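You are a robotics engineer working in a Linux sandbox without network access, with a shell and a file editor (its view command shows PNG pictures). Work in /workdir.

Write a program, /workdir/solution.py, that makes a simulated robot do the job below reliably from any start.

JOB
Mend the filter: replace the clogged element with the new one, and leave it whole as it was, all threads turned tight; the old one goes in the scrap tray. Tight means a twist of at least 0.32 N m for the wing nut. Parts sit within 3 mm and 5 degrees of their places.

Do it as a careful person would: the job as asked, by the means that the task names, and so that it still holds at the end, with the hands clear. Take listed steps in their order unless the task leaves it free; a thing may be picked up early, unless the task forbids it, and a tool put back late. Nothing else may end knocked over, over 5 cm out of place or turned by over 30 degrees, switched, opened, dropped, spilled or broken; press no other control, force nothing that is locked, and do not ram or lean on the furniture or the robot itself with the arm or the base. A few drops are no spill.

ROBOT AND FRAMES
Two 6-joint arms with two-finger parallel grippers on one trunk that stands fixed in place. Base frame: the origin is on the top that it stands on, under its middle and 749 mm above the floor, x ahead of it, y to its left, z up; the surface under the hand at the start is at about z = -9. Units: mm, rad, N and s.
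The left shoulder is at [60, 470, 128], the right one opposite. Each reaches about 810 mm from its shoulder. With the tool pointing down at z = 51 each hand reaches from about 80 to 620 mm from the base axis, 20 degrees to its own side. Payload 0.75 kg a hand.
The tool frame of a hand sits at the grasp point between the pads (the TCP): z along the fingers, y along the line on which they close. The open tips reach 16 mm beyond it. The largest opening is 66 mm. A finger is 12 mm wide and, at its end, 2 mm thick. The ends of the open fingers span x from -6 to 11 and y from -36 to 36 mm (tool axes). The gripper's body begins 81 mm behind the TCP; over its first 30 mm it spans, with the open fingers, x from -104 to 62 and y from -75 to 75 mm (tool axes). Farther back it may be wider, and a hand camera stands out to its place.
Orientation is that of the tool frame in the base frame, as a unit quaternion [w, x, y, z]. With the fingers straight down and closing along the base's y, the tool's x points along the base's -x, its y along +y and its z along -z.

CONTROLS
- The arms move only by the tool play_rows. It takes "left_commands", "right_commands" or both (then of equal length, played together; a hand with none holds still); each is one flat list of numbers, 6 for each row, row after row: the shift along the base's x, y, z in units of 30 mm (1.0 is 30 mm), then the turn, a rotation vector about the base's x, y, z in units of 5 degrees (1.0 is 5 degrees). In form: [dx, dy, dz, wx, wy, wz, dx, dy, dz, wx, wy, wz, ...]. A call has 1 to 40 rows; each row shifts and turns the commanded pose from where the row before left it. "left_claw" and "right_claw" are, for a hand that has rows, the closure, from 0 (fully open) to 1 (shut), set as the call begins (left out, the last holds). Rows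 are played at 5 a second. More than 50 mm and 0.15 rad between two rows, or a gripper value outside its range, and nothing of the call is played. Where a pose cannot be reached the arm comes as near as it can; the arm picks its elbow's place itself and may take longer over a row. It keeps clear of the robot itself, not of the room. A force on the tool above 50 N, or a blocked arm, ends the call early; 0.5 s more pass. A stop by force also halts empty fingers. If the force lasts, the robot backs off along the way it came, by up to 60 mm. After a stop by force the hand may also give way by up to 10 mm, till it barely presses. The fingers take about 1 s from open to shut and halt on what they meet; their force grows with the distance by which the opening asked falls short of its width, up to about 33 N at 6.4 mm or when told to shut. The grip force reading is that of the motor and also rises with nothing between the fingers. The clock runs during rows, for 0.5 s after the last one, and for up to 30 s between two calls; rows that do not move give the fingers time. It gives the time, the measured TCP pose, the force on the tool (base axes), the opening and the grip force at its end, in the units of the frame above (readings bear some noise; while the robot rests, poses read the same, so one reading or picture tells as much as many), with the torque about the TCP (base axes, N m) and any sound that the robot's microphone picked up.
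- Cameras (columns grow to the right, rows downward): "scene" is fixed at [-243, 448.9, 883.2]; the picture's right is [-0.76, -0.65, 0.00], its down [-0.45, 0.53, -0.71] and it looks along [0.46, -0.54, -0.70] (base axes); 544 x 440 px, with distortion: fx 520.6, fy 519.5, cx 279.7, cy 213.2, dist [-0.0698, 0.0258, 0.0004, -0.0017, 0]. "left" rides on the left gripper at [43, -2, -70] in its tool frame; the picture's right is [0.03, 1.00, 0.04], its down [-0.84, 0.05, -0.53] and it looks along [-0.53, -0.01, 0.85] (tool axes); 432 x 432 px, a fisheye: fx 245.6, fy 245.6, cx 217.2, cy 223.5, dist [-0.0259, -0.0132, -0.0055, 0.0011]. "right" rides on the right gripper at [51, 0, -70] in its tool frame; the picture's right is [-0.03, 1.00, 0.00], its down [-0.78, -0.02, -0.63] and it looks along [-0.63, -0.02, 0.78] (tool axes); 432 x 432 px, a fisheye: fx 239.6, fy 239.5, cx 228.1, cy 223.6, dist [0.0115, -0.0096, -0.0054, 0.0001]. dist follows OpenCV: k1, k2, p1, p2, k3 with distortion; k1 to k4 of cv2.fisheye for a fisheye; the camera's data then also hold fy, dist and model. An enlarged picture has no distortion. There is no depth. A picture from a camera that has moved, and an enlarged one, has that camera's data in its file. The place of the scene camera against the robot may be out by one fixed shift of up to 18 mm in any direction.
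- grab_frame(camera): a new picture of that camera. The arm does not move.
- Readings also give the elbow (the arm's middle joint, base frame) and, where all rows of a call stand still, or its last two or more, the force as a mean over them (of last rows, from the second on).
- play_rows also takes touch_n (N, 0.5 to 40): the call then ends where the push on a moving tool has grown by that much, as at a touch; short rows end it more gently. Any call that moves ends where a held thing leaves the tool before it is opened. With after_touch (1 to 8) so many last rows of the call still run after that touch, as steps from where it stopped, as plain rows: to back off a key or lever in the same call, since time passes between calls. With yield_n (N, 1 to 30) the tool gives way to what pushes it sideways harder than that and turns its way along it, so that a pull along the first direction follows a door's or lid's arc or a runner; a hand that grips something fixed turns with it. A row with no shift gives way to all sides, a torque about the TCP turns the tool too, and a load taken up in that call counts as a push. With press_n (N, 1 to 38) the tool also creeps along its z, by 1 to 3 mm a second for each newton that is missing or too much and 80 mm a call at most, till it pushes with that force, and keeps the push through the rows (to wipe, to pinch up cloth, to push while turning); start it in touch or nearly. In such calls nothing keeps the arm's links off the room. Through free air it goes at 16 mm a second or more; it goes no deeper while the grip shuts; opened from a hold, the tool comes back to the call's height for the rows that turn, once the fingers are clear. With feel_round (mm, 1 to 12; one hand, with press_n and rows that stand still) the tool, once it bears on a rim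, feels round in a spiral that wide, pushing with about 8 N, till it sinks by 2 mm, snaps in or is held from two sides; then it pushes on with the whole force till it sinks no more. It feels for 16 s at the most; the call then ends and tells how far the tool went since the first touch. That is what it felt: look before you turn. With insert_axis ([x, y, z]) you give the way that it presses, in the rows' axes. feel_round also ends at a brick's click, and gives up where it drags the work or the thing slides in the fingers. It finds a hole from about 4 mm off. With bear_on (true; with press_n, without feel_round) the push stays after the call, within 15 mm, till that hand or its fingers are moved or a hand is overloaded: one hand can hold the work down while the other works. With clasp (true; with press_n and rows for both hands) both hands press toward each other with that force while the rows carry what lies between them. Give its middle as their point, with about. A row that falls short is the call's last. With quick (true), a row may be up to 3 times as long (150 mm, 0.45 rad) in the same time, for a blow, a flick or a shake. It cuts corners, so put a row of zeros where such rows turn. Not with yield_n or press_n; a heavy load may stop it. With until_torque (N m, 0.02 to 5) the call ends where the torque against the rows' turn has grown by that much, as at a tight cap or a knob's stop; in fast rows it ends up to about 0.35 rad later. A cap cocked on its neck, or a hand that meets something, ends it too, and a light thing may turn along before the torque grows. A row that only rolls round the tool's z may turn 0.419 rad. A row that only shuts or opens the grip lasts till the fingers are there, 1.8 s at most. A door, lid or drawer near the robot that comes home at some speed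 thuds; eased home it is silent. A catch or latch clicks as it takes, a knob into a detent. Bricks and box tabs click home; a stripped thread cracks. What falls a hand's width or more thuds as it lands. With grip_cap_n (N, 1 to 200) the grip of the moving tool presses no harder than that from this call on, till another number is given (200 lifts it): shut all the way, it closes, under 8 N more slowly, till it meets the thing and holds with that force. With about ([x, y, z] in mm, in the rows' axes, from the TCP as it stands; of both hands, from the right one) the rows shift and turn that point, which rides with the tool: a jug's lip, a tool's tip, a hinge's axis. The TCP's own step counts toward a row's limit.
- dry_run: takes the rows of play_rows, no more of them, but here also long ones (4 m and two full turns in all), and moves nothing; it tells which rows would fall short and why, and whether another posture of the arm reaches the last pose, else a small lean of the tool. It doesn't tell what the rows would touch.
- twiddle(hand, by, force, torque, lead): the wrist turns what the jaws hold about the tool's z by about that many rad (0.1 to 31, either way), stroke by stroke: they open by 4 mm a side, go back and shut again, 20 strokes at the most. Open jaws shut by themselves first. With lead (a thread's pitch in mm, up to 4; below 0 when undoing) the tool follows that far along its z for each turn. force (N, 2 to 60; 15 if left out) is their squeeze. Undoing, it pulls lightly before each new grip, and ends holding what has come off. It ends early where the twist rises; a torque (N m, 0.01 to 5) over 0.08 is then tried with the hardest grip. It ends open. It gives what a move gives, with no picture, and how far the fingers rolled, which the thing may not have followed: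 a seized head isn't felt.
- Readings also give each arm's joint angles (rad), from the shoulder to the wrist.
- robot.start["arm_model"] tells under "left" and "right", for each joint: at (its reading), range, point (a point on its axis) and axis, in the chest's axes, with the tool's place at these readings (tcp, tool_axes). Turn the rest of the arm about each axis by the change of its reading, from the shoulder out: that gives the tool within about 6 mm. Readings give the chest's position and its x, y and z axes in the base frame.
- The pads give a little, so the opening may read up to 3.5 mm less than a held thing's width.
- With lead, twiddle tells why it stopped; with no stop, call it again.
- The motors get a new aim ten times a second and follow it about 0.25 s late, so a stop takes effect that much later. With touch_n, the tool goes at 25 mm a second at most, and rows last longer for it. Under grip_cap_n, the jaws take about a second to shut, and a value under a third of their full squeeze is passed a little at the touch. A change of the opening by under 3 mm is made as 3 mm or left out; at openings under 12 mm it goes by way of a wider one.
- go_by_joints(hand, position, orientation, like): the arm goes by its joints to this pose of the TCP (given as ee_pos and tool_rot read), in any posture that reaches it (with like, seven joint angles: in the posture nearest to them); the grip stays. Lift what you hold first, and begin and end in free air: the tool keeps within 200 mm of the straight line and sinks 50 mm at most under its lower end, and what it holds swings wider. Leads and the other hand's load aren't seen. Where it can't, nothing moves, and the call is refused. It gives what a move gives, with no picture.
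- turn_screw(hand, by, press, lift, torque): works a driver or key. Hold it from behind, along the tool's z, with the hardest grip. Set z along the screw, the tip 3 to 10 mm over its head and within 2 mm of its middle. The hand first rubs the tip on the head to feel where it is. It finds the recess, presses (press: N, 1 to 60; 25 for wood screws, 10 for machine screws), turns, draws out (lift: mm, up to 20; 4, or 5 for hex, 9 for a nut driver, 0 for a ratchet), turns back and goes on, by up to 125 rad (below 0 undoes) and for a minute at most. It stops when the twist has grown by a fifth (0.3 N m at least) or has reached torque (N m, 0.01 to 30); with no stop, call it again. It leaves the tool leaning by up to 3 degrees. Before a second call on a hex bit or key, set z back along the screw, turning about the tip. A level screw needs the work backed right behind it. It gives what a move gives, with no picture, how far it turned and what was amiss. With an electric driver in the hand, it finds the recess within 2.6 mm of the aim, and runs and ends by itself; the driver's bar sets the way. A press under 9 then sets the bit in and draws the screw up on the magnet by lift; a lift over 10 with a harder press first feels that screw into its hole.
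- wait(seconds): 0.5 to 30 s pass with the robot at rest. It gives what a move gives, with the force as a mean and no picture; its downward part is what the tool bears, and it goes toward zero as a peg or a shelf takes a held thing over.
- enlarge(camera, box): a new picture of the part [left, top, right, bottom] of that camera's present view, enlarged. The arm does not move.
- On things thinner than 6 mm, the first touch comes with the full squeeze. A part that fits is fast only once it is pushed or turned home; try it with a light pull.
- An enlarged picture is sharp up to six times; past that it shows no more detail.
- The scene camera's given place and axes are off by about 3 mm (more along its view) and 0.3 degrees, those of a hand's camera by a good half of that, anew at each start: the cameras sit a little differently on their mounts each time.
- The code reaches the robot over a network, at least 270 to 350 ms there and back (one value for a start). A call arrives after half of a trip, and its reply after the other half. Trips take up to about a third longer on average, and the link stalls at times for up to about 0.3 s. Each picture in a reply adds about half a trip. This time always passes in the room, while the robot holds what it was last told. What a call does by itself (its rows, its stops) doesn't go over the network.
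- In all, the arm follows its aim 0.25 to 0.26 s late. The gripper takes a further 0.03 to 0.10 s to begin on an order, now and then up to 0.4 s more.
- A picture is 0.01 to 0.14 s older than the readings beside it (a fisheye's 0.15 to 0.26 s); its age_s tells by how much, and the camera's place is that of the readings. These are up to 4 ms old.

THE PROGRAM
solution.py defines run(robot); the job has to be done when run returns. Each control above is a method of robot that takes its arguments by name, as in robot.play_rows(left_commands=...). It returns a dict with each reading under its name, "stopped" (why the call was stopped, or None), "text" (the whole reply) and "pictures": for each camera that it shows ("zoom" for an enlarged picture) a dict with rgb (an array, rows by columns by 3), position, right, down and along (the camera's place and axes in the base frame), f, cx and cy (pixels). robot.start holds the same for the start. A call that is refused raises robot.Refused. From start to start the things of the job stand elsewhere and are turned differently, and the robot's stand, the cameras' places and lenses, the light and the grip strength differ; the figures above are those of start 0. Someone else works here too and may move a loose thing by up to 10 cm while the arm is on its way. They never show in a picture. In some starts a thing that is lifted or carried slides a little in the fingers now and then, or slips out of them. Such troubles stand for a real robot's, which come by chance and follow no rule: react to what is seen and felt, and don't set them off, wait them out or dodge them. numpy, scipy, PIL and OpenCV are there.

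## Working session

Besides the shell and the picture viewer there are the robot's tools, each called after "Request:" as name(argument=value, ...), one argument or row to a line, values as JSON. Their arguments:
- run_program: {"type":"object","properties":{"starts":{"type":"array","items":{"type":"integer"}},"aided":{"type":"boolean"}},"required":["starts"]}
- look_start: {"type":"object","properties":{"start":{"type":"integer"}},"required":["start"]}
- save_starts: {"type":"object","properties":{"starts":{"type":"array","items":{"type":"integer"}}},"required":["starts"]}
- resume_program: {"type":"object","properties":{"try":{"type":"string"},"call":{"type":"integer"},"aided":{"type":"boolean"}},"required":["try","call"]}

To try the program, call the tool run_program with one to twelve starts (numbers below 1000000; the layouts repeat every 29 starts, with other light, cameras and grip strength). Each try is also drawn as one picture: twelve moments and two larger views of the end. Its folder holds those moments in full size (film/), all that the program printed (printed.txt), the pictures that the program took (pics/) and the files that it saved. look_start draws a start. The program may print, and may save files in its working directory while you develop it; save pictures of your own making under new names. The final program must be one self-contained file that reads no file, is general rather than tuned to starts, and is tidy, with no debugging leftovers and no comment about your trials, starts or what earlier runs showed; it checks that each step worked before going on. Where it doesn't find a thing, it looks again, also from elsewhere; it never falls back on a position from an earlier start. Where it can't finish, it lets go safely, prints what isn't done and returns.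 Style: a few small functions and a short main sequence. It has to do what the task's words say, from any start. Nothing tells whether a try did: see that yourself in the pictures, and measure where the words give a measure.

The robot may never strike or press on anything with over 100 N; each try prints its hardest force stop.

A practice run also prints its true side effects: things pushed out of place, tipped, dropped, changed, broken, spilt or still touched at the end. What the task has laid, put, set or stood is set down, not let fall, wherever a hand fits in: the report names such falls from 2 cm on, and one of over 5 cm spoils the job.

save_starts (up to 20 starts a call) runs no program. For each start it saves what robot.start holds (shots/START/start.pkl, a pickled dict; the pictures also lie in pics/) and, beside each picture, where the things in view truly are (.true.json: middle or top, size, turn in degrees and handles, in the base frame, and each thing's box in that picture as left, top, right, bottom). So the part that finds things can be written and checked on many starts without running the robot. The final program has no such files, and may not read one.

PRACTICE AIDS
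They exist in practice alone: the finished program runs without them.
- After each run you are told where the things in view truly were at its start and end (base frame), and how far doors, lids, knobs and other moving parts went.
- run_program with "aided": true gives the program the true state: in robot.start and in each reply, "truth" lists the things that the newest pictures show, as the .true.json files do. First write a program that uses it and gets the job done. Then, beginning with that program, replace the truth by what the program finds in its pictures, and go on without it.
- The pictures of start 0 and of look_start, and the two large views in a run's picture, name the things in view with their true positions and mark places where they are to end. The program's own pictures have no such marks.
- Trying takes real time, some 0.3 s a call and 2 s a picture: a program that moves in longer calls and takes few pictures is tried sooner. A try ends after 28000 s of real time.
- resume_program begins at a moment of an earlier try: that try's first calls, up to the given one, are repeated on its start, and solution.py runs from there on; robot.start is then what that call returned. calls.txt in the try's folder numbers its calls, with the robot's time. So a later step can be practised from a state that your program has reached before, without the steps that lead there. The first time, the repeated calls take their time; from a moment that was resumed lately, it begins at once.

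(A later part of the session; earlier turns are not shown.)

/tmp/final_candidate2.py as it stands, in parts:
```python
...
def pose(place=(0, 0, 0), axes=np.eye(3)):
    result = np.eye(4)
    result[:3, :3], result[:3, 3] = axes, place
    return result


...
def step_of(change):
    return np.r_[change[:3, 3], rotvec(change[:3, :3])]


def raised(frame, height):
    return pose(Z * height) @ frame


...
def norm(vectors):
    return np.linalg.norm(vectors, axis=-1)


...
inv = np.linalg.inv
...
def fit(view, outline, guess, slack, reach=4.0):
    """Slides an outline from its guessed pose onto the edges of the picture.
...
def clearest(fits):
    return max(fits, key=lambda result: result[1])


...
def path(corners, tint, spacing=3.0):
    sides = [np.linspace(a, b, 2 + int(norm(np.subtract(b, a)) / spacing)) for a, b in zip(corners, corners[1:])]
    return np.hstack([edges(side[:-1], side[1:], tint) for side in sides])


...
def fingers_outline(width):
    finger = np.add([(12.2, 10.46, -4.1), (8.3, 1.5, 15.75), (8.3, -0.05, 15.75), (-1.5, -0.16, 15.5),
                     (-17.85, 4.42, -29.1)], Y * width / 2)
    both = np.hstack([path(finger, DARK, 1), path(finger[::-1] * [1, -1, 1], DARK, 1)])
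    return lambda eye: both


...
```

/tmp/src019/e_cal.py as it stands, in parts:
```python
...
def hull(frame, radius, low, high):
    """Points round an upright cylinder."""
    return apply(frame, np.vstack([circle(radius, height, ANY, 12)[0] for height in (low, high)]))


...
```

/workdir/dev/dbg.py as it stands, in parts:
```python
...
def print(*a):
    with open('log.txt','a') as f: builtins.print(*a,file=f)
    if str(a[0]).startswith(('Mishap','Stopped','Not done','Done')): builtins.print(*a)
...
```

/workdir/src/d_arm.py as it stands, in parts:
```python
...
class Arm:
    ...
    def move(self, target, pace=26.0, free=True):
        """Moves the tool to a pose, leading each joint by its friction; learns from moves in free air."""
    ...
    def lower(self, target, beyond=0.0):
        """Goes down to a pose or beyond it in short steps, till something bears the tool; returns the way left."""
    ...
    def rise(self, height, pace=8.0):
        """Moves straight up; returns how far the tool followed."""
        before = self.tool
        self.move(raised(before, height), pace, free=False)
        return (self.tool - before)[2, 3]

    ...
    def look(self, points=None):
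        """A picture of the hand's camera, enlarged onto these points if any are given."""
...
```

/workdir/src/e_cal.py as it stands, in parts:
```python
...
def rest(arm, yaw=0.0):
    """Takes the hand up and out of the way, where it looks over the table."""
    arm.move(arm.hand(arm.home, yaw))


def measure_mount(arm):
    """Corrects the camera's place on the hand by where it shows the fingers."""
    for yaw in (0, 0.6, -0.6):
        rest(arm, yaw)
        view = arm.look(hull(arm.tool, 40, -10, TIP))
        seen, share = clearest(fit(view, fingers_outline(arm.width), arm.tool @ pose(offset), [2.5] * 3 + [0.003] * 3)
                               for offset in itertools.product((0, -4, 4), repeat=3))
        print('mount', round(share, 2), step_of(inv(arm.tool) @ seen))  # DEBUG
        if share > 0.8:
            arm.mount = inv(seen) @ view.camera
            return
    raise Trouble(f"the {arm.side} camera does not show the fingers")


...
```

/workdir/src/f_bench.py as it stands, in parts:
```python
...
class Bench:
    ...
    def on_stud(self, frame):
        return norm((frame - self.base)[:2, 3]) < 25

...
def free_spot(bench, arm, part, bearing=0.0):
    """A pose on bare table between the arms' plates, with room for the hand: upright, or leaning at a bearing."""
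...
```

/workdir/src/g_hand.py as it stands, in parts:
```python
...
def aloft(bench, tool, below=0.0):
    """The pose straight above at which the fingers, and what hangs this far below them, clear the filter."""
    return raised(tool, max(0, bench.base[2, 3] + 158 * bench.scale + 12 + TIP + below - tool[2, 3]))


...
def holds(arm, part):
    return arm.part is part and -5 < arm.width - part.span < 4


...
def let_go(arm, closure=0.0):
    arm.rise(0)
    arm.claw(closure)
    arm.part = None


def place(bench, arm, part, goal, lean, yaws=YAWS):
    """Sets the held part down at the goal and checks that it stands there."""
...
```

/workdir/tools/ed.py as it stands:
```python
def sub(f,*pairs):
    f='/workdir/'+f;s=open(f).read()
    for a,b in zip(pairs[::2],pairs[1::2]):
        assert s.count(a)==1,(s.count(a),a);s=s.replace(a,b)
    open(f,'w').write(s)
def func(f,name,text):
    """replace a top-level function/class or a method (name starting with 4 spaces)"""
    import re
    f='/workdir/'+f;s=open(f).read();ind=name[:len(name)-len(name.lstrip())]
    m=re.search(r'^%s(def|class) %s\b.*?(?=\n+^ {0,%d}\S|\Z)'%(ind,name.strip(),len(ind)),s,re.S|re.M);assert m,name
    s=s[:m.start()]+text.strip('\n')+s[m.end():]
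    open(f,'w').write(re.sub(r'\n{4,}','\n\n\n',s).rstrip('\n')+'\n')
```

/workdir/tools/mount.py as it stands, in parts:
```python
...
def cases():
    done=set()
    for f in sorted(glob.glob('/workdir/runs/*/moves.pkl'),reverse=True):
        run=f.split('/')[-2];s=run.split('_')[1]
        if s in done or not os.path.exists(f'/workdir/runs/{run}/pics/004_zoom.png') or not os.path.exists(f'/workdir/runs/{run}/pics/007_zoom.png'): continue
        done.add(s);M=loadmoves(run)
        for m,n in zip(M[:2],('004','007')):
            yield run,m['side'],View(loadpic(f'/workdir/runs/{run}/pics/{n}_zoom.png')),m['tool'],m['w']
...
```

```bash
cd /workdir; cat src/h_*.py src/i_*.py; cat dev/dbg.py; cat tools/mount.py; cat tools/ed.py
```

```text
# ---------------------------------------------------------------- the wing nut

HALF_STROKE = 1.6
TIGHT = 0.85  # N m as the motors read it: the 0.32 asked for, plus a margin for the friction of the joints


def hover_over_nut(bench):
    """Brings the nearer hand over the stud; returns it and the yaw round which it has room for a half turn."""
    arm, nut, points = plan(bench, bench.nut, bench.nut.seat)[0], bench.nut, bench.obstacles(bench.base)

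    def cost(middle):
        tools = [grip_pose(arm, nut, nut.seat, middle + yaw) for yaw in np.linspace(-1.7, 1.7, 15)]
        return 0.1 * abs(middle) + np.mean([crowding([tool], points) ** 2 for tool in tools])

    middle = min(np.linspace(-1.2, 1.2, 13), key=cost)
    travel(bench, arm, raised(grip_pose(arm, nut, nut.frame, middle), 35))
    return arm, middle


def grip_nut(bench, arm, near):
    """Turns the open hand to about this yaw, looks at the nut and grips it low on its hub; returns the yaw."""
    nut = bench.nut
    arm.roll(arm.roll_to(arm.hand(arm.tool[:3, 3], near)))
    see(arm, nut, 4)
    off = wrap(yaws_along(arm, nut.frame)[0] - near, np.pi)
    yaw = near + np.sign(off) * max(abs(off) - 0.3, 0)
    yaw -= np.pi * np.sign(yaw) * (abs(yaw) > 2.85)
    gap = (nut.frame - nut.seat)[2, 3]
    arm.settle(raised(grip_pose(arm, nut, nut.frame, yaw), 1 - np.clip(gap, 0, 3)), 0.8, 1.6, 8)
    seize(arm, nut)
    return yaw


def lift_nut(bench, arm):
    """Pulls lightly on the held nut; tells whether it has come off the stud."""
    start = arm.tool
    for height in (4, 6.5, 9, 12):
        arm.move(raised(start, height), 8, free=False)
        if arm.push < -7.5 and (arm.tool - start)[2, 3] < height / 3:
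            return False
    return check_hold(arm, bench.nut)[2, 3] > bench.stud_top - 3


def unscrew(bench):
    """Turns the nut off in half turns; ends holding it."""
    arm, middle = hover_over_nut(bench)
    for _ in range(22):
        arm.roll(grip_nut(bench, arm, middle - HALF_STROKE) - middle - HALF_STROKE)
        show(arm, 'off', bench.nut.frame)  # DEBUG
        if (bench.nut.frame - bench.base)[2, 3] > (THREAD_TOP - 2) * bench.scale and lift_nut(bench, arm):
            return
        let_go(arm, 0.1)
    raise Trouble("the wing nut does not come off")


def turn_down(arm, angle, step):
    """Turns the held nut clockwise, in shorter steps once it resists; tells whether it has come tight."""
    while angle > 0.01:
        arm.roll(min(step, angle))
        angle -= step
        if arm.twist > 0.27:
            show(arm, 'tight')  # DEBUG
            step = 0.04
        if arm.twist > TIGHT:
            return True
    return False


def tighten(bench, nut):
    """Turns the nut down the stud in half turns till it is tight on the cover."""
    shift(bench, nut, on_thread)
    arm, middle = hover_over_nut(bench)
    for stroke in range(22):
        yaw = grip_nut(bench, arm, middle + HALF_STROKE)
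        wary = stroke < 2 or (nut.frame - nut.seat)[2, 3] < 1.8
        arm.rise(-3)
        tight = turn_down(arm, yaw - middle + HALF_STROKE, 0.16 if wary else 0.65)
        show(arm, 'on', nut.frame)  # DEBUG
        let_go(arm, 0.1)
        if tight:
            break
    arm.rise(40)
    see(arm, nut, 4)
    if not tight or (nut.frame - nut.seat)[2, 3] > 2.5:
        shift(bench, nut, aside)
        raise Trouble("the wing nut did not come tight on the cover")


# ---------------------------------------------------------------- the job
# A destination gives the pose to which a part still has to go, or None once it is there.

def aside(bench, part):
    return free_spot(bench, bench.arms[0], part) if bench.on_stud(part.frame) else None


def in_tray(bench, part):
    tray = find_tray(bench)
    return None if part.set_down and norm((tray - part.frame)[:3, 3]) < 40 else tray


def on_seat(bench, part):
    return None if part.set_down and norm((part.seat - part.frame)[:3, 3]) < 3.5 else part.seat


def on_thread(bench, part):
    start = raised(bench.base, THREAD_TOP * bench.scale)
    return start if not bench.on_stud(part.frame) or (part.frame - start)[2, 3] > 3 else None


def shift(bench, part, destination):
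    """Takes a part to its destination and checks that it is there."""
    if (goal := destination(bench, part)) is None:
        return
    arm, lean = plan(bench, part, goal)
    if part is bench.nut and bench.on_stud(part.frame):
        unscrew(bench)
    else:
        pick(bench, arm, part, lean)
    place(bench, arm, part, goal, lean)
    if destination(bench, part) is not None:
        raise Trouble(f"the {part.name} did not come to its place")


def tip_up(bench, part):
    """Lays a toppled part where there is room, its top away from the arm, and raises that top."""
    arm, lean = plan(bench, part, part.frame)
    ahead, about = np.sign(arm.shoulder[1]) * np.array([0.8, 0.8 - np.pi])
    spot = free_spot(bench, arm, part, ahead)
    pick(bench, arm, part, lean)
    place(bench, arm, part, spot, lean, [ahead if part.held[0, 0] > 0 else about])
    pick(bench, arm, part, -0.68, [ahead])
    tool = arm.hand(spot[:3, 3], about, np.radians(min(part.tilt, 90)) - 0.68) @ pose(-TIP * Z)
    arm.rise(50)
    arm.move(raised(tool, 55), 15)
    arm.lower(tool)
    arm.robot.grab_frame(camera='scene')  # DEBUG
    let_go(arm)
    arm.rise(60)
    part.lies(90 if part.tilt == 180 else 0)
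    part.frame = level(pose(spot[:3, 3], tool[:3, :3]))


def find_upright(bench, part):
    """Finds a part on the table and stands it up if it has toppled."""
    for _ in range(3):
        search(bench, part)
        if not part.tilt:
            return
        while part.tilt:
            tip_up(bench, part)
    raise Trouble(f"the {part.name} does not stand upright")


def relocate(bench, part):
    """Finds a part again: on the stud, or else anywhere on the table."""
    arm = take_turn(bench, bench.arms[0])
    travel(bench, arm, viewpoint(arm, bench.base[:3, 3] + Z * (STUD_TOP * bench.scale + 60)))
    part.lies(0)
    frame, share = sight(arm, part, part.seat, 4, range(-3, 13, 3))
    arm.robot.grab_frame(camera='scene')  # DEBUG
    if share > 0.6:
        part.frame = level(frame)
    else:
        find_upright(bench, part)


def free_hands(bench):
    """Lets go of a part that is on the stud, sets any other down on the table, and raises the hands."""
    for arm in bench.arms:
        part = arm.part
        if part and holds(arm, part):
            arm.rise(0)
            frame = arm.tool @ part.held
            if not (bench.on_stud(frame) and frame[2, 3] < bench.stud_top - 4):
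                lean = np.arccos(min(1, -arm.tool[2, 2]))
                place(bench, arm, part, free_spot(bench, arm, part), lean)
        let_go(arm)
        arm.move(aloft(bench, arm.tool), 15, free=False)


def persist(bench, part, step):
    """Does a step; after a mishap it frees the hands, finds the part again and starts the step over."""
    for attempt in range(7):
        try:
            if attempt:
                free_hands(bench)
                relocate(bench, part)
            return step(bench, part)
        except Trouble as trouble:
            print(f"Mishap: {trouble}")
    raise Trouble(f"the {part.name} could not be handled")


STEPS = (("find the new element", "new", find_upright),
         ("take off the wing nut", "nut", partial(shift, destination=aside)),
         ("take off the cover", "cover", partial(shift, destination=aside)),
         ("take off the sight ring", "ring", partial(shift, destination=aside)),
         ("put the old element in the tray", "old", partial(shift, destination=in_tray)),
         ("fit the new element", "new", partial(shift, destination=on_seat)),
         ("refit the sight ring", "ring", partial(shift, destination=on_seat)),
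         ("refit the cover", "cover", partial(shift, destination=on_seat)),
         ("screw the wing nut on tight", "nut", tighten))


def run(robot):
    to_do = list(STEPS)
    try:
        bench = Bench(*survey(robot))
        try:
            find_tray(bench)
            for _, part, step in STEPS:
                persist(bench, getattr(bench, part), step)
                to_do.pop(0)
        finally:
            free_hands(bench)
            take_turn(bench, None)
    except (Trouble, robot.Refused) as trouble:
        print(f"Stopped: {trouble}")
    print("Not done: " + "; ".join(step[0] for step in to_do) if to_do else "Done")

import pickle,builtins
np.set_printoptions(precision=1,suppress=True,linewidth=200)
BLIND=()
SEEN=[];LOW=[];ARMS=[]
def print(*a):
    with open('log.txt','a') as f: builtins.print(*a,file=f)
    if str(a[0]).startswith(('Mishap','Stopped','Not done','Done')): builtins.print(*a)
def show(arm,tag='',ref=None):
    r=arm.reply;d=arm.side;T=arm.tool
    print(' ',tag,'t%.0f'%r['time'],T[:3,3]-(0 if ref is None else ref[:3,3]),'q7 %.2f lag %.3f'%(arm.joints[6],arm.aim[6]-arm.joints[6]),'Fz',r[d+'_contact_force'][2],'T',arm.twist,'w',arm.width)
def log_see(arm,part,view,guess,frame,share,reach,tilt):
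    SEEN.append(1);seat=part.seat;way=part.tilt
    with open('seen.pkl','ab') as f: pickle.dump(dict(name=part.name,lens={**view.lens,'rgb':cv2.imencode('.png',np.asarray(view.lens['rgb'],np.uint8))[1]},gains=arm.gains,camera=view.camera,tool=arm.tool,guess=guess,frame=frame,share=share,reach=reach,tilt=tilt,width=arm.width,seat=seat,scale=BENCH[0].scale,way=way,base=BENCH[0].base),f)
    print('    see%d'%(len(SEEN)-1),part.name+('~%d'%way if way else ''),'%.2f'%share,'d',(frame-guess)[:3,3],'seat',(frame-seat)[:3,3],'tilt',np.degrees(frame[:2,2]),'hand',apply(inv(arm.tool),frame[:3,3]))
_note=Arm.note
def note(self,reply):
    _note(self,reply)
    ex=[l for l in reply['text'].split('\n') if not l.startswith(('left','right','chest','time'))]
    if ex and reply['time']>0: print('TEXT',reply['time'],self.side,*ex)
Arm.note=note
_play=Arm.play
def play(self,aims,**o):
    q0=self.joints;a0=self.aim
    try: _play(self,aims,**o)
    finally:
        import sys
        names=[];fr=sys._getframe(1)
        while fr and len(names)<4: names.append(fr.f_code.co_name);fr=fr.f_back
        L=sys._getframe(1).f_locals
        with open('moves.pkl','ab') as f: pickle.dump(dict(side=self.side,t=self.reply['time'],q0=q0,a0=a0,q=self.joints,aim=self.aim,bias=self.bias,load=self.load(self.joints),tool=self.tool,target=L.get('target'),course=L.get('course'),leads=L.get('leads'),free=L.get('free'),names=names,F=self.reply[self.side+'_contact_force'],T=self.reply[self.side+'_ft_torque'],w=self.width),f)
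Arm.play=play
BENCH=[];_binit=Bench.__init__
def binit(self,*a):
    _binit(self,*a);BENCH.append(self)
def log_way(arm,part,view,guess,fits,marks):
    fr,sh,k=fits[np.argmax(marks)];part.lies(k);log_see(arm,part,view,guess,fr,sh,18,0);part.lies(0)
    print('    ways',['%.2f'%max(f[1] for f in fits if f[2]==j) for j in WAYS[part.name]])
Bench.__init__=binit
_overviews=overviews
def overviews(bench,arm):
    for view in _overviews(bench,arm):
        with open('views.pkl','ab') as f: pickle.dump(dict(lens={**view.lens,'rgb':cv2.imencode('.png',np.asarray(view.lens['rgb'],np.uint8))[1]},gains=arm.gains,camera=view.camera,base=bench.base,scale=bench.scale,t=arm.reply['time'],side=arm.side,frames={p.name:p.frame for p in bench.parts}),f)
        yield view
from common import *
def cases():
    done=set()
    for f in sorted(glob.glob('/workdir/runs/*/moves.pkl'),reverse=True):
        run=f.split('/')[-2];s=run.split('_')[1]
        if s in done or not os.path.exists(f'/workdir/runs/{run}/pics/004_zoom.png') or not os.path.exists(f'/workdir/runs/{run}/pics/007_zoom.png'): continue
        done.add(s);M=loadmoves(run)
        for m,n in zip(M[:2],('004','007')):
            yield run,m['side'],View(loadpic(f'/workdir/runs/{run}/pics/{n}_zoom.png')),m['tool'],m['w']
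if __name__=='__main__':
    R=[];ims=[]
    for run,side,v,tool,w in cases():
        seen,sh=fit(v,fingers_outline(w),tool,[2.5]*3+[.003]*3);im=draw(v,1,'%s %.2f'%(run,sh))
        s2,sh2=clearest(fit(v,fingers_outline(w),tool@pose(o),[2.5]*3+[.003]*3,1.5) for o in grid(3,1.5))
        R.append((sh,sh2,run,side[0],step_of(inv(tool)@seen)[:3].round(1),step_of(inv(tool)@s2)[:3].round(1),im))
    R.sort(key=lambda r:r[0]);print(len(R))
    for k,r in enumerate(R):
        if k<8 or norm(r[4]-r[5])>.4: print('%.2f %.2f'%r[:2],*r[2:6])
    print(np.std([r[5] for r in R],0),np.mean([r[5] for r in R],0),np.percentile([r[1] for r in R],[0,5,50]))
    montage([r[6] for r in R[:3]],3)
def sub(f,*pairs):
    f='/workdir/'+f;s=open(f).read()
    for a,b in zip(pairs[::2],pairs[1::2]):
        assert s.count(a)==1,(s.count(a),a);s=s.replace(a,b)
    open(f,'w').write(s)
def func(f,name,text):
    """replace a top-level function/class or a method (name starting with 4 spaces)"""
    import re
    f='/workdir/'+f;s=open(f).read();ind=name[:len(name)-len(name.lstrip())]
    m=re.search(r'^%s(def|class) %s\b.*?(?=\n+^ {0,%d}\S|\Z)'%(ind,name.strip(),len(ind)),s,re.S|re.M);assert m,name
    s=s[:m.start()]+text.strip('\n')+s[m.end():]
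    open(f,'w').write(re.sub(r'\n{4,}','\n\n\n',s).rstrip('\n')+'\n')
```

```bash
cd /workdir; python3 - <<'E'
import sys
sys.path.insert(0,'/workdir/tools')
from ed import *
func('src/i_main.py','free_hands','''
def lay_down(bench, arm, part):
    """Sets the held part down on a free spot or, failing that, on whatever lies below it."""
    with contextlib.suppress(Trouble):
        lean = np.arccos(min(1, -arm.tool[2, 2]))
        place(bench, arm, part, free_spot(bench, arm, part), lean)
    if holds(arm, part):
        with contextlib.suppress(Trouble):
            arm.lower(raised(arm.tool, (bench.base - arm.tool @ part.held)[2, 3]))


def free_hands(bench):
    """Lets go of a part that is on the stud, sets any other down first, and raises the hands."""
    for arm in bench.arms:
        part = arm.part
        if part and holds(arm, part):
            arm.rise(0)
            frame = arm.tool @ part.held
            if not (bench.on_stud(frame) and frame[2, 3] < bench.stud_top - 4):
                lay_down(bench, arm, part)
        let_go(arm)
        arm.move(aloft(bench, arm.tool), 15, free=False)
''')
E
sh mk.sh
cat > tools/mount2.py <<'E'
from mount import *
import time
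R=[]
for run,side,v,tool,w in cases():
    t=time.process_time()
    F=[fit(v,fingers_outline(w),tool@pose(o),[2.5]*3+[.003]*3) for o in itertools.product((0,-4,4),repeat=3)]
    t=time.process_time()-t
    s,sh=clearest(F)
    R.append((sh,F[0][1],run,side[0],step_of(inv(tool)@s)[:3].round(1),step_of(inv(tool)@F[0][0])[:3].round(1),round(t,1)))
R.sort(key=lambda r:r[0]);print(len(R))
for k,r in enumerate(R):
    if k<8 or norm(r[4]-r[5])>.6: print('%.2f %.2f'%r[:2],*r[2:])
print(np.std([r[4]-r[5] for r in R],0),np.mean([r[4]-r[5] for r in R],0))
E
cd tools; timeout 550 python3 mount2.py
```

```text
32
0.00 0.00 017_start2 r [-0.  0.  0.] [-0.  0.  0.] 0.3
0.00 0.00 017_start16 r [0. 0. 0.] [0. 0. 0.] 0.3
0.93 0.93 040_start128 l [ 0.2 -1.1 -2.6] [ 0.2 -1.1 -2.6] 0.8
0.93 0.93 038_start28 r [ 1.1  1.  -2.1] [ 1.1  1.  -2.1] 0.9
0.94 0.66 040_start128 r [-2.4  2.2  6.1] [ 1.9 -0.1 -2.8] 0.8
0.94 0.94 033_start66 r [-2.2 -0.   2.4] [-2.2 -0.   2.4] 0.8
0.95 0.95 027_start9 r [-0.9  0.1  0.2] [-0.9  0.1  0.2] 0.9
0.95 0.95 017_start16 l [-0.3 -0.1 -0.5] [-0.3 -0.1 -0.5] 0.9
[0.75 0.4  1.55] [-0.13  0.07  0.28]
```

```bash
cd /workdir; grep -h '^mount' runs/*/log.txt | awk '{print $2}' | sort | uniq -c; cd tools; timeout 500 python3 dry.py job 0 7 11 24 25 2>&1 | tail -50
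```

```text
      1 0.6326579114615198
      1 0.6617578060655709
0 | r j6 0.60..1.92 j5 0.02 j7 0.06 j4 2.14 err 0 lean 0.40 low 79 mast 57 | r j6 0.64..1.27 j5 0.36 j7 1.01 j4 2.36 err 0 lean 0.40 low 82 mast 57
7 | l j6 0.94..1.92 j5 0.00 j7 0.48 j4 2.18 err 0 lean 0.00 low 109 mast 26 | r j6 0.94..1.92 j5 0.00 j7 0.20 j4 2.14 err 0 lean 0.00 low 105 mast 27
11 | l j6 0.35..1.92 j5 0.03 j7 0.19 j4 2.31 err 0 lean 0.48 low 68 mast 71 | r j6 0.49..1.92 j5 0.02 j7 0.05 j4 2.36 err 0 lean 0.48 low 103 mast 55
24 | l j6 0.98..1.92 j5 0.00 j7 0.12 j4 2.01 err 0 lean 0.00 low 110 mast 149 | r j6 0.72..1.92 j5 0.01 j7 0.05 j4 2.32 err 0 lean 0.16 low 95 mast 87
25 | r j6 0.48..1.92 j5 0.03 j7 0.07 j4 2.37 err 0 lean 0.48 low 73 mast 26 | r j6 0.81..1.65 j5 0.01 j7 0.19 j4 2.66 err 0 lean 0.48 low 107 mast 26
```

```bash
cd /workdir; grep -l '^mount' runs/*/log.txt; python3 - <<'E'
import sys
sys.path.insert(0,'/workdir/tools')
from ed import *
sub('src/e_cal.py',"    for yaw in (0, 0.6, -0.6):\n        rest(arm, yaw)\n        view = arm.look(hull(arm.tool","    for yaw, enough in ((0, 0.85), (0.6, 0.8), (-0.6, 0.7), (0, 0.55)):\n        rest(arm, yaw)\n        view = arm.look(hull(arm.tool","if share > 0.8:\n            arm.mount","if share > enough:\n            arm.mount")
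E
sh mk.sh; cp -r src /tmp/src041
```

```text
runs/038_start14/log.txt
runs/040_start128/log.txt
```

Request:
run_program(
  starts=[127,128,135,136,137,138,139,140,141,142,143,144],
)

```text
start 127: the program ran to its end; ended at 1478 s after 774 calls; force stops 0; side effects: none; picture: runs/041_start127/film.png
truly, at the start (base frame, mm): new element middle [54.0, -214.0, 24.0], turned 68.0 degrees; sight ring middle [207.0, -120.0, 97.0], turned -86.0 degrees; filter cover middle [207.0, -120.0, 116.0], turned -86.0 degrees; wing nut middle [207.0, -120.0, 134.0], turned -86.0 degrees; clogged element middle [207.0, -120.0, 58.0], turned -86.0 degrees; scrap tray top [255.0, 147.0, 1.0], turned -86.0 degrees; diesel filter box middle [507.0, 571.0, 31.0], turned -85.0 degrees; diesel filter box middle [563.0, 449.0, 31.0], turned -96.0 degrees; leaflet middle [485.0, -139.0, 122.0], turned -104.0 degrees; test oil bottle middle [600.0, -623.0, 109.0], turned -42.0 degrees
truly, at the end (base frame, mm): new element middle [207.0, -119.0, 58.0], turned 43.0 degrees; sight ring middle [207.0, -119.0, 97.0], turned -86.0 degrees; filter cover middle [206.0, -119.0, 115.0], turned -86.0 degrees; wing nut middle [207.0, -120.0, 133.0], turned -179.0 degrees; clogged element middle [253.0, 148.0, 28.0], turned -69.0 degrees; scrap tray top [255.0, 147.0, 1.0], turned -86.0 degrees; scrap tray middle [255.0, 147.0, 15.0], turned -86.0 degrees; leaflet middle [485.0, -139.0, 122.0], turned -104.0 degrees; diesel filter box middle [563.0, 449.0, 31.0], turned -96.0 degrees; diesel filter box middle [507.0, 571.0, 31.0], turned -85.0 degrees
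Done

start 128: the program ran to its end; ended at 1349 s after 697 calls; force stops 0; side effects: none; picture: runs/041_start128/film.png
truly, at the start (base frame, mm): new element middle [311.0, -330.0, 25.0], turned -67.0 degrees; sight ring middle [277.0, -138.0, 108.0], turned -89.0 degrees; filter cover middle [277.0, -138.0, 129.0], turned -89.0 degrees; wing nut middle [277.0, -138.0, 153.0], turned 149.0 degrees; clogged element middle [277.0, -138.0, 63.0], turned -89.0 degrees; scrap tray top [283.0, 131.0, -2.0], turned -98.0 degrees; leaflet middle [501.0, -46.0, 125.0], turned -95.0 degrees; diesel filter box middle [622.0, 398.0, 31.0], turned -60.0 degrees
truly, at the end (base frame, mm): new element middle [275.0, -137.0, 63.0], turned -40.0 degrees; sight ring middle [277.0, -137.0, 108.0], turned -68.0 degrees; filter cover middle [277.0, -136.0, 129.0], turned -89.0 degrees; wing nut middle [277.0, -138.0, 150.0], turned 34.0 degrees; clogged element middle [282.0, 139.0, 29.0], turned -98.0 degrees; scrap tray top [283.0, 131.0, -2.0], turned -98.0 degrees; scrap tray middle [283.0, 131.0, 11.0], turned -98.0 degrees
Mishap: the sight ring is not where it was expected
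Done

start 135: the program ran to its end; ended at 1442 s after 760 calls; force stops 0; side effects: none; picture: runs/041_start135/film.png
truly, at the start (base frame, mm): new element middle [245.0, -329.0, 22.0], turned -55.0 degrees; sight ring middle [247.0, -91.0, 97.0], turned -84.0 degrees; filter cover middle [247.0, -91.0, 117.0], turned -84.0 degrees; wing nut middle [247.0, -91.0, 138.0], turned 127.0 degrees; clogged element middle [247.0, -91.0, 57.0], turned -84.0 degrees; scrap tray top [111.0, 179.0, -3.0], turned -90.0 degrees; diesel filter box middle [515.0, 603.0, 28.0], turned -57.0 degrees; diesel filter box middle [583.0, 456.0, 28.0], turned -62.0 degrees; leaflet middle [535.0, -169.0, 128.0], turned -99.0 degrees
truly, at the end (base frame, mm): new element middle [248.0, -90.0, 57.0], turned -35.0 degrees; sight ring middle [248.0, -90.0, 97.0], turned -84.0 degrees; filter cover middle [247.0, -89.0, 117.0], turned -86.0 degrees; wing nut middle [247.0, -91.0, 135.0], turned -174.0 degrees; clogged element middle [112.0, 178.0, 26.0], turned -93.0 degrees; scrap tray top [111.0, 178.0, -3.0], turned -90.0 degrees; scrap tray middle [111.0, 178.0, 10.0], turned -90.0 degrees; leaflet middle [535.0, -169.0, 128.0], turned -99.0 degrees
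Done

start 136: the program ran to its end; ended at 1475 s after 779 calls; force stops 0; side effects: none; picture: runs/041_start136/film.png
truly, at the start (base frame, mm): new element middle [197.0, -210.0, 24.0], turned -122.0 degrees; sight ring middle [285.0, -118.0, 102.0], turned -95.0 degrees; filter cover middle [285.0, -118.0, 122.0], turned -95.0 degrees; wing nut middle [285.0, -118.0, 142.0], turned 108.0 degrees; clogged element middle [285.0, -118.0, 60.0], turned -95.0 degrees; scrap tray top [234.0, 207.0, 0.0], turned -99.0 degrees; leaflet middle [534.0, -177.0, 138.0], turned -80.0 degrees; scrap tray middle [234.0, 207.0, 14.0], turned -99.0 degrees
truly, at the end (base frame, mm): new element middle [285.0, -117.0, 60.0], turned -173.0 degrees; sight ring middle [286.0, -118.0, 102.0], turned -101.0 degrees; filter cover middle [285.0, -118.0, 122.0], turned -88.0 degrees; wing nut middle [285.0, -118.0, 141.0], turned 140.0 degrees; clogged element middle [234.0, 205.0, 29.0], turned -61.0 degrees; scrap tray top [234.0, 207.0, 0.0], turned -99.0 degrees; scrap tray middle [234.0, 207.0, 14.0], turned -99.0 degrees; leaflet middle [534.0, -177.0, 138.0], turned -80.0 degrees
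Mishap: the cover is not where it was expected
Done

start 137: the program ran to its end; ended at 1536 s after 799 calls; force stops 0; side effects: none; picture: runs/041_start137/film.png
truly, at the start (base frame, mm): new element middle [58.0, -207.0, 30.0], turned 41.0 degrees; sight ring middle [227.0, -140.0, 112.0], turned -94.0 degrees; filter cover middle [227.0, -140.0, 133.0], turned -94.0 degrees; wing nut middle [227.0, -140.0, 153.0], turned -94.0 degrees; clogged element middle [227.0, -140.0, 67.0], turned -94.0 degrees; scrap tray top [272.0, 182.0, 3.0], turned -82.0 degrees; leaflet middle [475.0, -211.0, 128.0], turned -95.0 degrees; scrap tray middle [272.0, 182.0, 18.0], turned -82.0 degrees; diesel filter box middle [614.0, 514.0, 31.0], turned -94.0 degrees
truly, at the end (base frame, mm): new element middle [226.0, -140.0, 67.0], turned 11.0 degrees; sight ring middle [227.0, -139.0, 112.0], turned -94.0 degrees; filter cover middle [227.0, -139.0, 133.0], turned -93.0 degrees; wing nut middle [227.0, -140.0, 153.0], turned 146.0 degrees; clogged element middle [272.0, 181.0, 34.0], turned -43.0 degrees; leaflet middle [475.0, -211.0, 128.0], turned -95.0 degrees; scrap tray middle [272.0, 182.0, 18.0], turned -82.0 degrees
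Mishap: stopped in row 6 (right hand): the held thing left the tool; the commanded pose is now the measured one
Done

start 138: the program ran to its end; ended at 1886 s after 944 calls; force stops 0; side effects: none; picture: runs/041_start138/film.png
truly, at the start (base frame, mm): new element middle [222.0, -291.0, 22.0], turned -98.0 degrees; sight ring middle [251.0, -5.0, 105.0], turned -88.0 degrees; filter cover middle [251.0, -5.0, 127.0], turned -88.0 degrees; wing nut middle [251.0, -5.0, 148.0], turned -100.0 degrees; clogged element middle [251.0, -5.0, 61.0], turned -88.0 degrees; scrap tray top [317.0, 303.0, -5.0], turned -58.0 degrees; leaflet middle [531.0, -93.0, 129.0], turned -91.0 degrees; scrap tray middle [317.0, 303.0, 8.0], turned -58.0 degrees
truly, at the end (base frame, mm): new element middle [251.0, -4.0, 61.0], turned 145.0 degrees; sight ring middle [250.0, -4.0, 105.0], turned -90.0 degrees; filter cover middle [251.0, -5.0, 127.0], turned -87.0 degrees; wing nut middle [251.0, -5.0, 147.0], turned -73.0 degrees; clogged element middle [315.0, 302.0, 26.0], turned -53.0 degrees; scrap tray top [317.0, 303.0, -5.0], turned -58.0 degrees; scrap tray middle [317.0, 303.0, 8.0], turned -58.0 degrees
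Mishap: stopped in row 11 (right hand): the held thing left the tool; the commanded pose is now the measured one
Done

start 139: the program ran to its end; ended at 1903 s after 953 calls; force stops 0; side effects: none; picture: runs/041_start139/film.png
truly, at the start (base frame, mm): new element middle [262.0, -177.0, 21.0], turned -172.0 degrees; sight ring middle [299.0, 35.0, 94.0], turned -88.0 degrees; filter cover middle [299.0, 35.0, 113.0], turned -88.0 degrees; wing nut middle [299.0, 35.0, 133.0], turned 107.0 degrees; clogged element middle [299.0, 35.0, 55.0], turned -88.0 degrees; scrap tray top [312.0, 255.0, -2.0], turned -92.0 degrees; scrap tray middle [312.0, 255.0, 13.0], turned -92.0 degrees; leaflet middle [580.0, 115.0, 128.0], turned -102.0 degrees
truly, at the end (base frame, mm): new element middle [300.0, 36.0, 55.0], turned -163.0 degrees; sight ring middle [299.0, 36.0, 94.0], turned -88.0 degrees; filter cover middle [298.0, 36.0, 113.0], turned -89.0 degrees; wing nut middle [299.0, 35.0, 131.0], turned 57.0 degrees; clogged element middle [311.0, 252.0, 25.0], turned -69.0 degrees; scrap tray top [312.0, 255.0, -2.0], turned -92.0 degrees; scrap tray middle [312.0, 255.0, 13.0], turned -92.0 degrees
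Done

start 140: the program ran to its end; ended at 1551 s after 772 calls; force stops 0; side effects: none; picture: runs/041_start140/film.png
truly, at the start (base frame, mm): new element middle [139.0, -176.0, 22.0], turned 126.0 degrees; sight ring middle [265.0, 16.0, 103.0], turned -88.0 degrees; filter cover middle [265.0, 16.0, 124.0], turned -88.0 degrees; wing nut middle [265.0, 16.0, 144.0], turned -88.0 degrees; clogged element middle [265.0, 16.0, 59.0], turned -88.0 degrees; scrap tray top [390.0, 350.0, -4.0], turned -68.0 degrees; leaflet middle [465.0, -8.0, 116.0], turned -84.0 degrees; scrap tray middle [390.0, 350.0, 9.0], turned -68.0 degrees
truly, at the end (base frame, mm): new element middle [264.0, 16.0, 59.0], turned 118.0 degrees; sight ring middle [264.0, 17.0, 103.0], turned -88.0 degrees; filter cover middle [265.0, 17.0, 124.0], turned -88.0 degrees; wing nut middle [265.0, 16.0, 144.0], turned 20.0 degrees; clogged element middle [385.0, 349.0, 26.0], turned -43.0 degrees; scrap tray middle [390.0, 350.0, 9.0], turned -68.0 degrees
Done

start 141: the program ran to its end; ended at 1391 s after 724 calls; force stops 0; side effects: none; picture: runs/041_start141/film.png
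truly, at the start (base frame, mm): new element middle [168.0, -352.0, 26.0], turned -116.0 degrees; sight ring middle [225.0, -166.0, 110.0], turned -97.0 degrees; filter cover middle [225.0, -166.0, 131.0], turned -97.0 degrees; wing nut middle [225.0, -166.0, 152.0], turned -97.0 degrees; clogged element middle [225.0, -166.0, 64.0], turned -97.0 degrees; scrap tray top [145.0, 119.0, -2.0], turned -94.0 degrees; leaflet middle [449.0, -177.0, 138.0], turned -107.0 degrees
truly, at the end (base frame, mm): new element middle [225.0, -165.0, 64.0], turned -103.0 degrees; sight ring middle [225.0, -165.0, 110.0], turned -97.0 degrees; filter cover middle [225.0, -165.0, 131.0], turned -96.0 degrees; wing nut middle [225.0, -166.0, 152.0], turned 148.0 degrees; clogged element middle [148.0, 132.0, 29.0], turned -65.0 degrees; scrap tray top [145.0, 119.0, -2.0], turned -94.0 degrees; leaflet middle [449.0, -177.0, 138.0], turned -107.0 degrees; scrap tray middle [145.0, 119.0, 11.0], turned -94.0 degrees
Done

start 142: the program ran to its end; ended at 1643 s after 861 calls; force stops 0; side effects: none; picture: runs/041_start142/film.png
truly, at the start (base frame, mm): new element middle [223.0, -323.0, 24.0], turned -64.0 degrees; sight ring middle [175.0, -5.0, 101.0], turned -83.0 degrees; filter cover middle [175.0, -5.0, 120.0], turned -83.0 degrees; wing nut middle [175.0, -5.0, 140.0], turned -83.0 degrees; clogged element middle [175.0, -5.0, 60.0], turned -83.0 degrees; scrap tray top [189.0, 279.0, 0.0], turned -47.0 degrees; leaflet middle [416.0, -91.0, 137.0], turned -69.0 degrees; scrap tray middle [189.0, 279.0, 14.0], turned -47.0 degrees
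truly, at the end (base frame, mm): new element middle [175.0, -4.0, 60.0], turned -41.0 degrees; sight ring middle [174.0, -4.0, 101.0], turned -94.0 degrees; filter cover middle [174.0, -6.0, 120.0], turned -111.0 degrees; wing nut middle [175.0, -5.0, 139.0], turned -61.0 degrees; clogged element middle [188.0, 281.0, 28.0], turned -62.0 degrees; scrap tray top [189.0, 279.0, 0.0], turned -47.0 degrees; scrap tray middle [189.0, 279.0, 14.0], turned -47.0 degrees; leaflet middle [416.0, -91.0, 137.0], turned -69.0 degrees; diesel filter box middle [462.0, 543.0, 31.0], turned -60.0 degrees
Done

start 143: the program ran to its end; ended at 1582 s after 806 calls; force stops 0; side effects: none; picture: runs/041_start143/film.png
truly, at the start (base frame, mm): new element middle [270.0, -130.0, 29.0], turned 159.0 degrees; sight ring middle [278.0, 27.0, 108.0], turned -87.0 degrees; filter cover middle [278.0, 27.0, 129.0], turned -87.0 degrees; wing nut middle [278.0, 27.0, 150.0], turned -2.0 degrees; clogged element middle [278.0, 27.0, 66.0], turned -87.0 degrees; scrap tray top [317.0, 260.0, 3.0], turned -71.0 degrees; scrap tray middle [317.0, 260.0, 16.0], turned -71.0 degrees; leaflet middle [558.0, 182.0, 124.0], turned -96.0 degrees
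truly, at the end (base frame, mm): new element middle [278.0, 27.0, 66.0], turned 168.0 degrees; sight ring middle [277.0, 27.0, 108.0], turned -88.0 degrees; filter cover middle [278.0, 26.0, 129.0], turned -90.0 degrees; wing nut middle [278.0, 27.0, 148.0], turned -119.0 degrees; clogged element middle [315.0, 261.0, 33.0], turned -63.0 degrees; scrap tray top [317.0, 260.0, 3.0], turned -71.0 degrees; scrap tray middle [317.0, 260.0, 16.0], turned -71.0 degrees; leaflet middle [558.0, 182.0, 124.0], turned -96.0 degrees
Done

start 144: the program ran to its end; ended at 1640 s after 858 calls; force stops 0; side effects: none; picture: runs/041_start144/film.png
truly, at the start (base frame, mm): new element middle [233.0, -32.0, 21.0], turned 75.0 degrees; sight ring middle [317.0, 29.0, 94.0], turned -89.0 degrees; filter cover middle [317.0, 29.0, 113.0], turned -89.0 degrees; wing nut middle [317.0, 29.0, 131.0], turned -89.0 degrees; clogged element middle [317.0, 29.0, 54.0], turned -89.0 degrees; scrap tray top [164.0, 268.0, -3.0], turned -119.0 degrees; leaflet middle [519.0, -3.0, 136.0], turned -97.0 degrees; scrap tray middle [164.0, 268.0, 10.0], turned -119.0 degrees
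truly, at the end (base frame, mm): new element middle [317.0, 30.0, 54.0], turned 46.0 degrees; sight ring middle [316.0, 30.0, 94.0], turned 178.0 degrees; filter cover middle [317.0, 30.0, 113.0], turned 173.0 degrees; wing nut middle [317.0, 29.0, 131.0], turned -170.0 degrees; clogged element middle [165.0, 269.0, 24.0], turned -92.0 degrees; scrap tray top [164.0, 268.0, -3.0], turned -119.0 degrees; scrap tray middle [164.0, 268.0, 10.0], turned -119.0 degrees
Mishap: the wing nut is not where it was expected
Done
```

```bash
cd /workdir; grep -h '^mount' runs/041*/log.txt | awk '{print $2}' | sort | uniq -c; for d in runs/041*; do echo $d $(grep -h '^cal' $d/log.txt) $(grep -h ' tight' $d/log.txt | tail -1 | sed 's/.*q7/q7/'); done; grep -h TEXT runs/041*/log.txt | cut -c1-200 | sed 's/TEXT [0-9.]* //' | sort | uniq -c | sort -rn | head
```

```text
      1 0.86
      1 0.91
      4 0.93
      2 0.94
      2 0.95
      2 0.96
      2 0.97
      6 0.98
      3 0.99
      1 1.0
runs/041_start127 cal [ 201.6 -118.6 2.1] 54.04 0.92 6 6 q7 -1.29 lag 0.033 Fz 5.6 T 0.93 w 16.3
runs/041_start128 cal [ 271.9 -136.7 -6.4] 62.16 0.93 6 6 q7 1.12 lag 0.030 Fz 12.6 T 0.97 w 17.7
runs/041_start135 cal [248.7 -89.2 -8.9] 56.57 0.92 6 6 q7 -1.41 lag 0.017 Fz 2.2 T 0.89 w 17.3
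runs/041_start136 cal [ 290.5 -116.7 -3.2] 57.74 0.79 6 6 q7 -0.76 lag 0.035 Fz 6.5 T 0.94 w 17.3
runs/041_start137 cal [ 227.2 -142.5 1.2] 60.99 0.99 5 6 q7 -0.69 lag 0.045 Fz 8.6 T 0.88 w 17.8
runs/041_start138 cal [258.6 -4.3 -5.8] 61.89 0.92 6 6 q7 -0.11 lag 0.047 Fz 2.7 T 0.94 w 17.6
runs/041_start139 cal [300.6 33. -1.9] 54.32 0.87 6 6 q7 1.36 lag -0.031 Fz 0.1 T 0.89 w 16.7
runs/041_start140 cal [261. 18.9 -0.1] 60.24 1.37 6 6 q7 0.80 lag -0.025 Fz 7.3 T 0.9 w 17.5
runs/041_start141 cal [ 225. -162.4 -7.5] 62.79 1.10 6 6 q7 -0.89 lag 0.035 Fz 8.3 T 0.89 w 18.9
runs/041_start142 cal [178.9 -5.7 -0.2] 57.04 1.05 6 6 q7 -0.10 lag 0.018 Fz 8.4 T 0.88 w 16.1
runs/041_start143 cal [278.7 26.5 1.2] 59.15 0.95 6 6 q7 1.46 lag -0.030 Fz 2.5 T 0.87 w 18.2
runs/041_start144 cal [317.2 30.5 -10.1] 54.80 1.01 6 6 q7 0.54 lag -0.055 Fz 3.6 T 0.89 w 15.6
      1 right stopped in row 6 (right hand): the held thing left the tool; the commanded pose is now the measured one
      1 right stopped in row 11 (right hand): the held thing left the tool; the commanded pose is now the measured one
```

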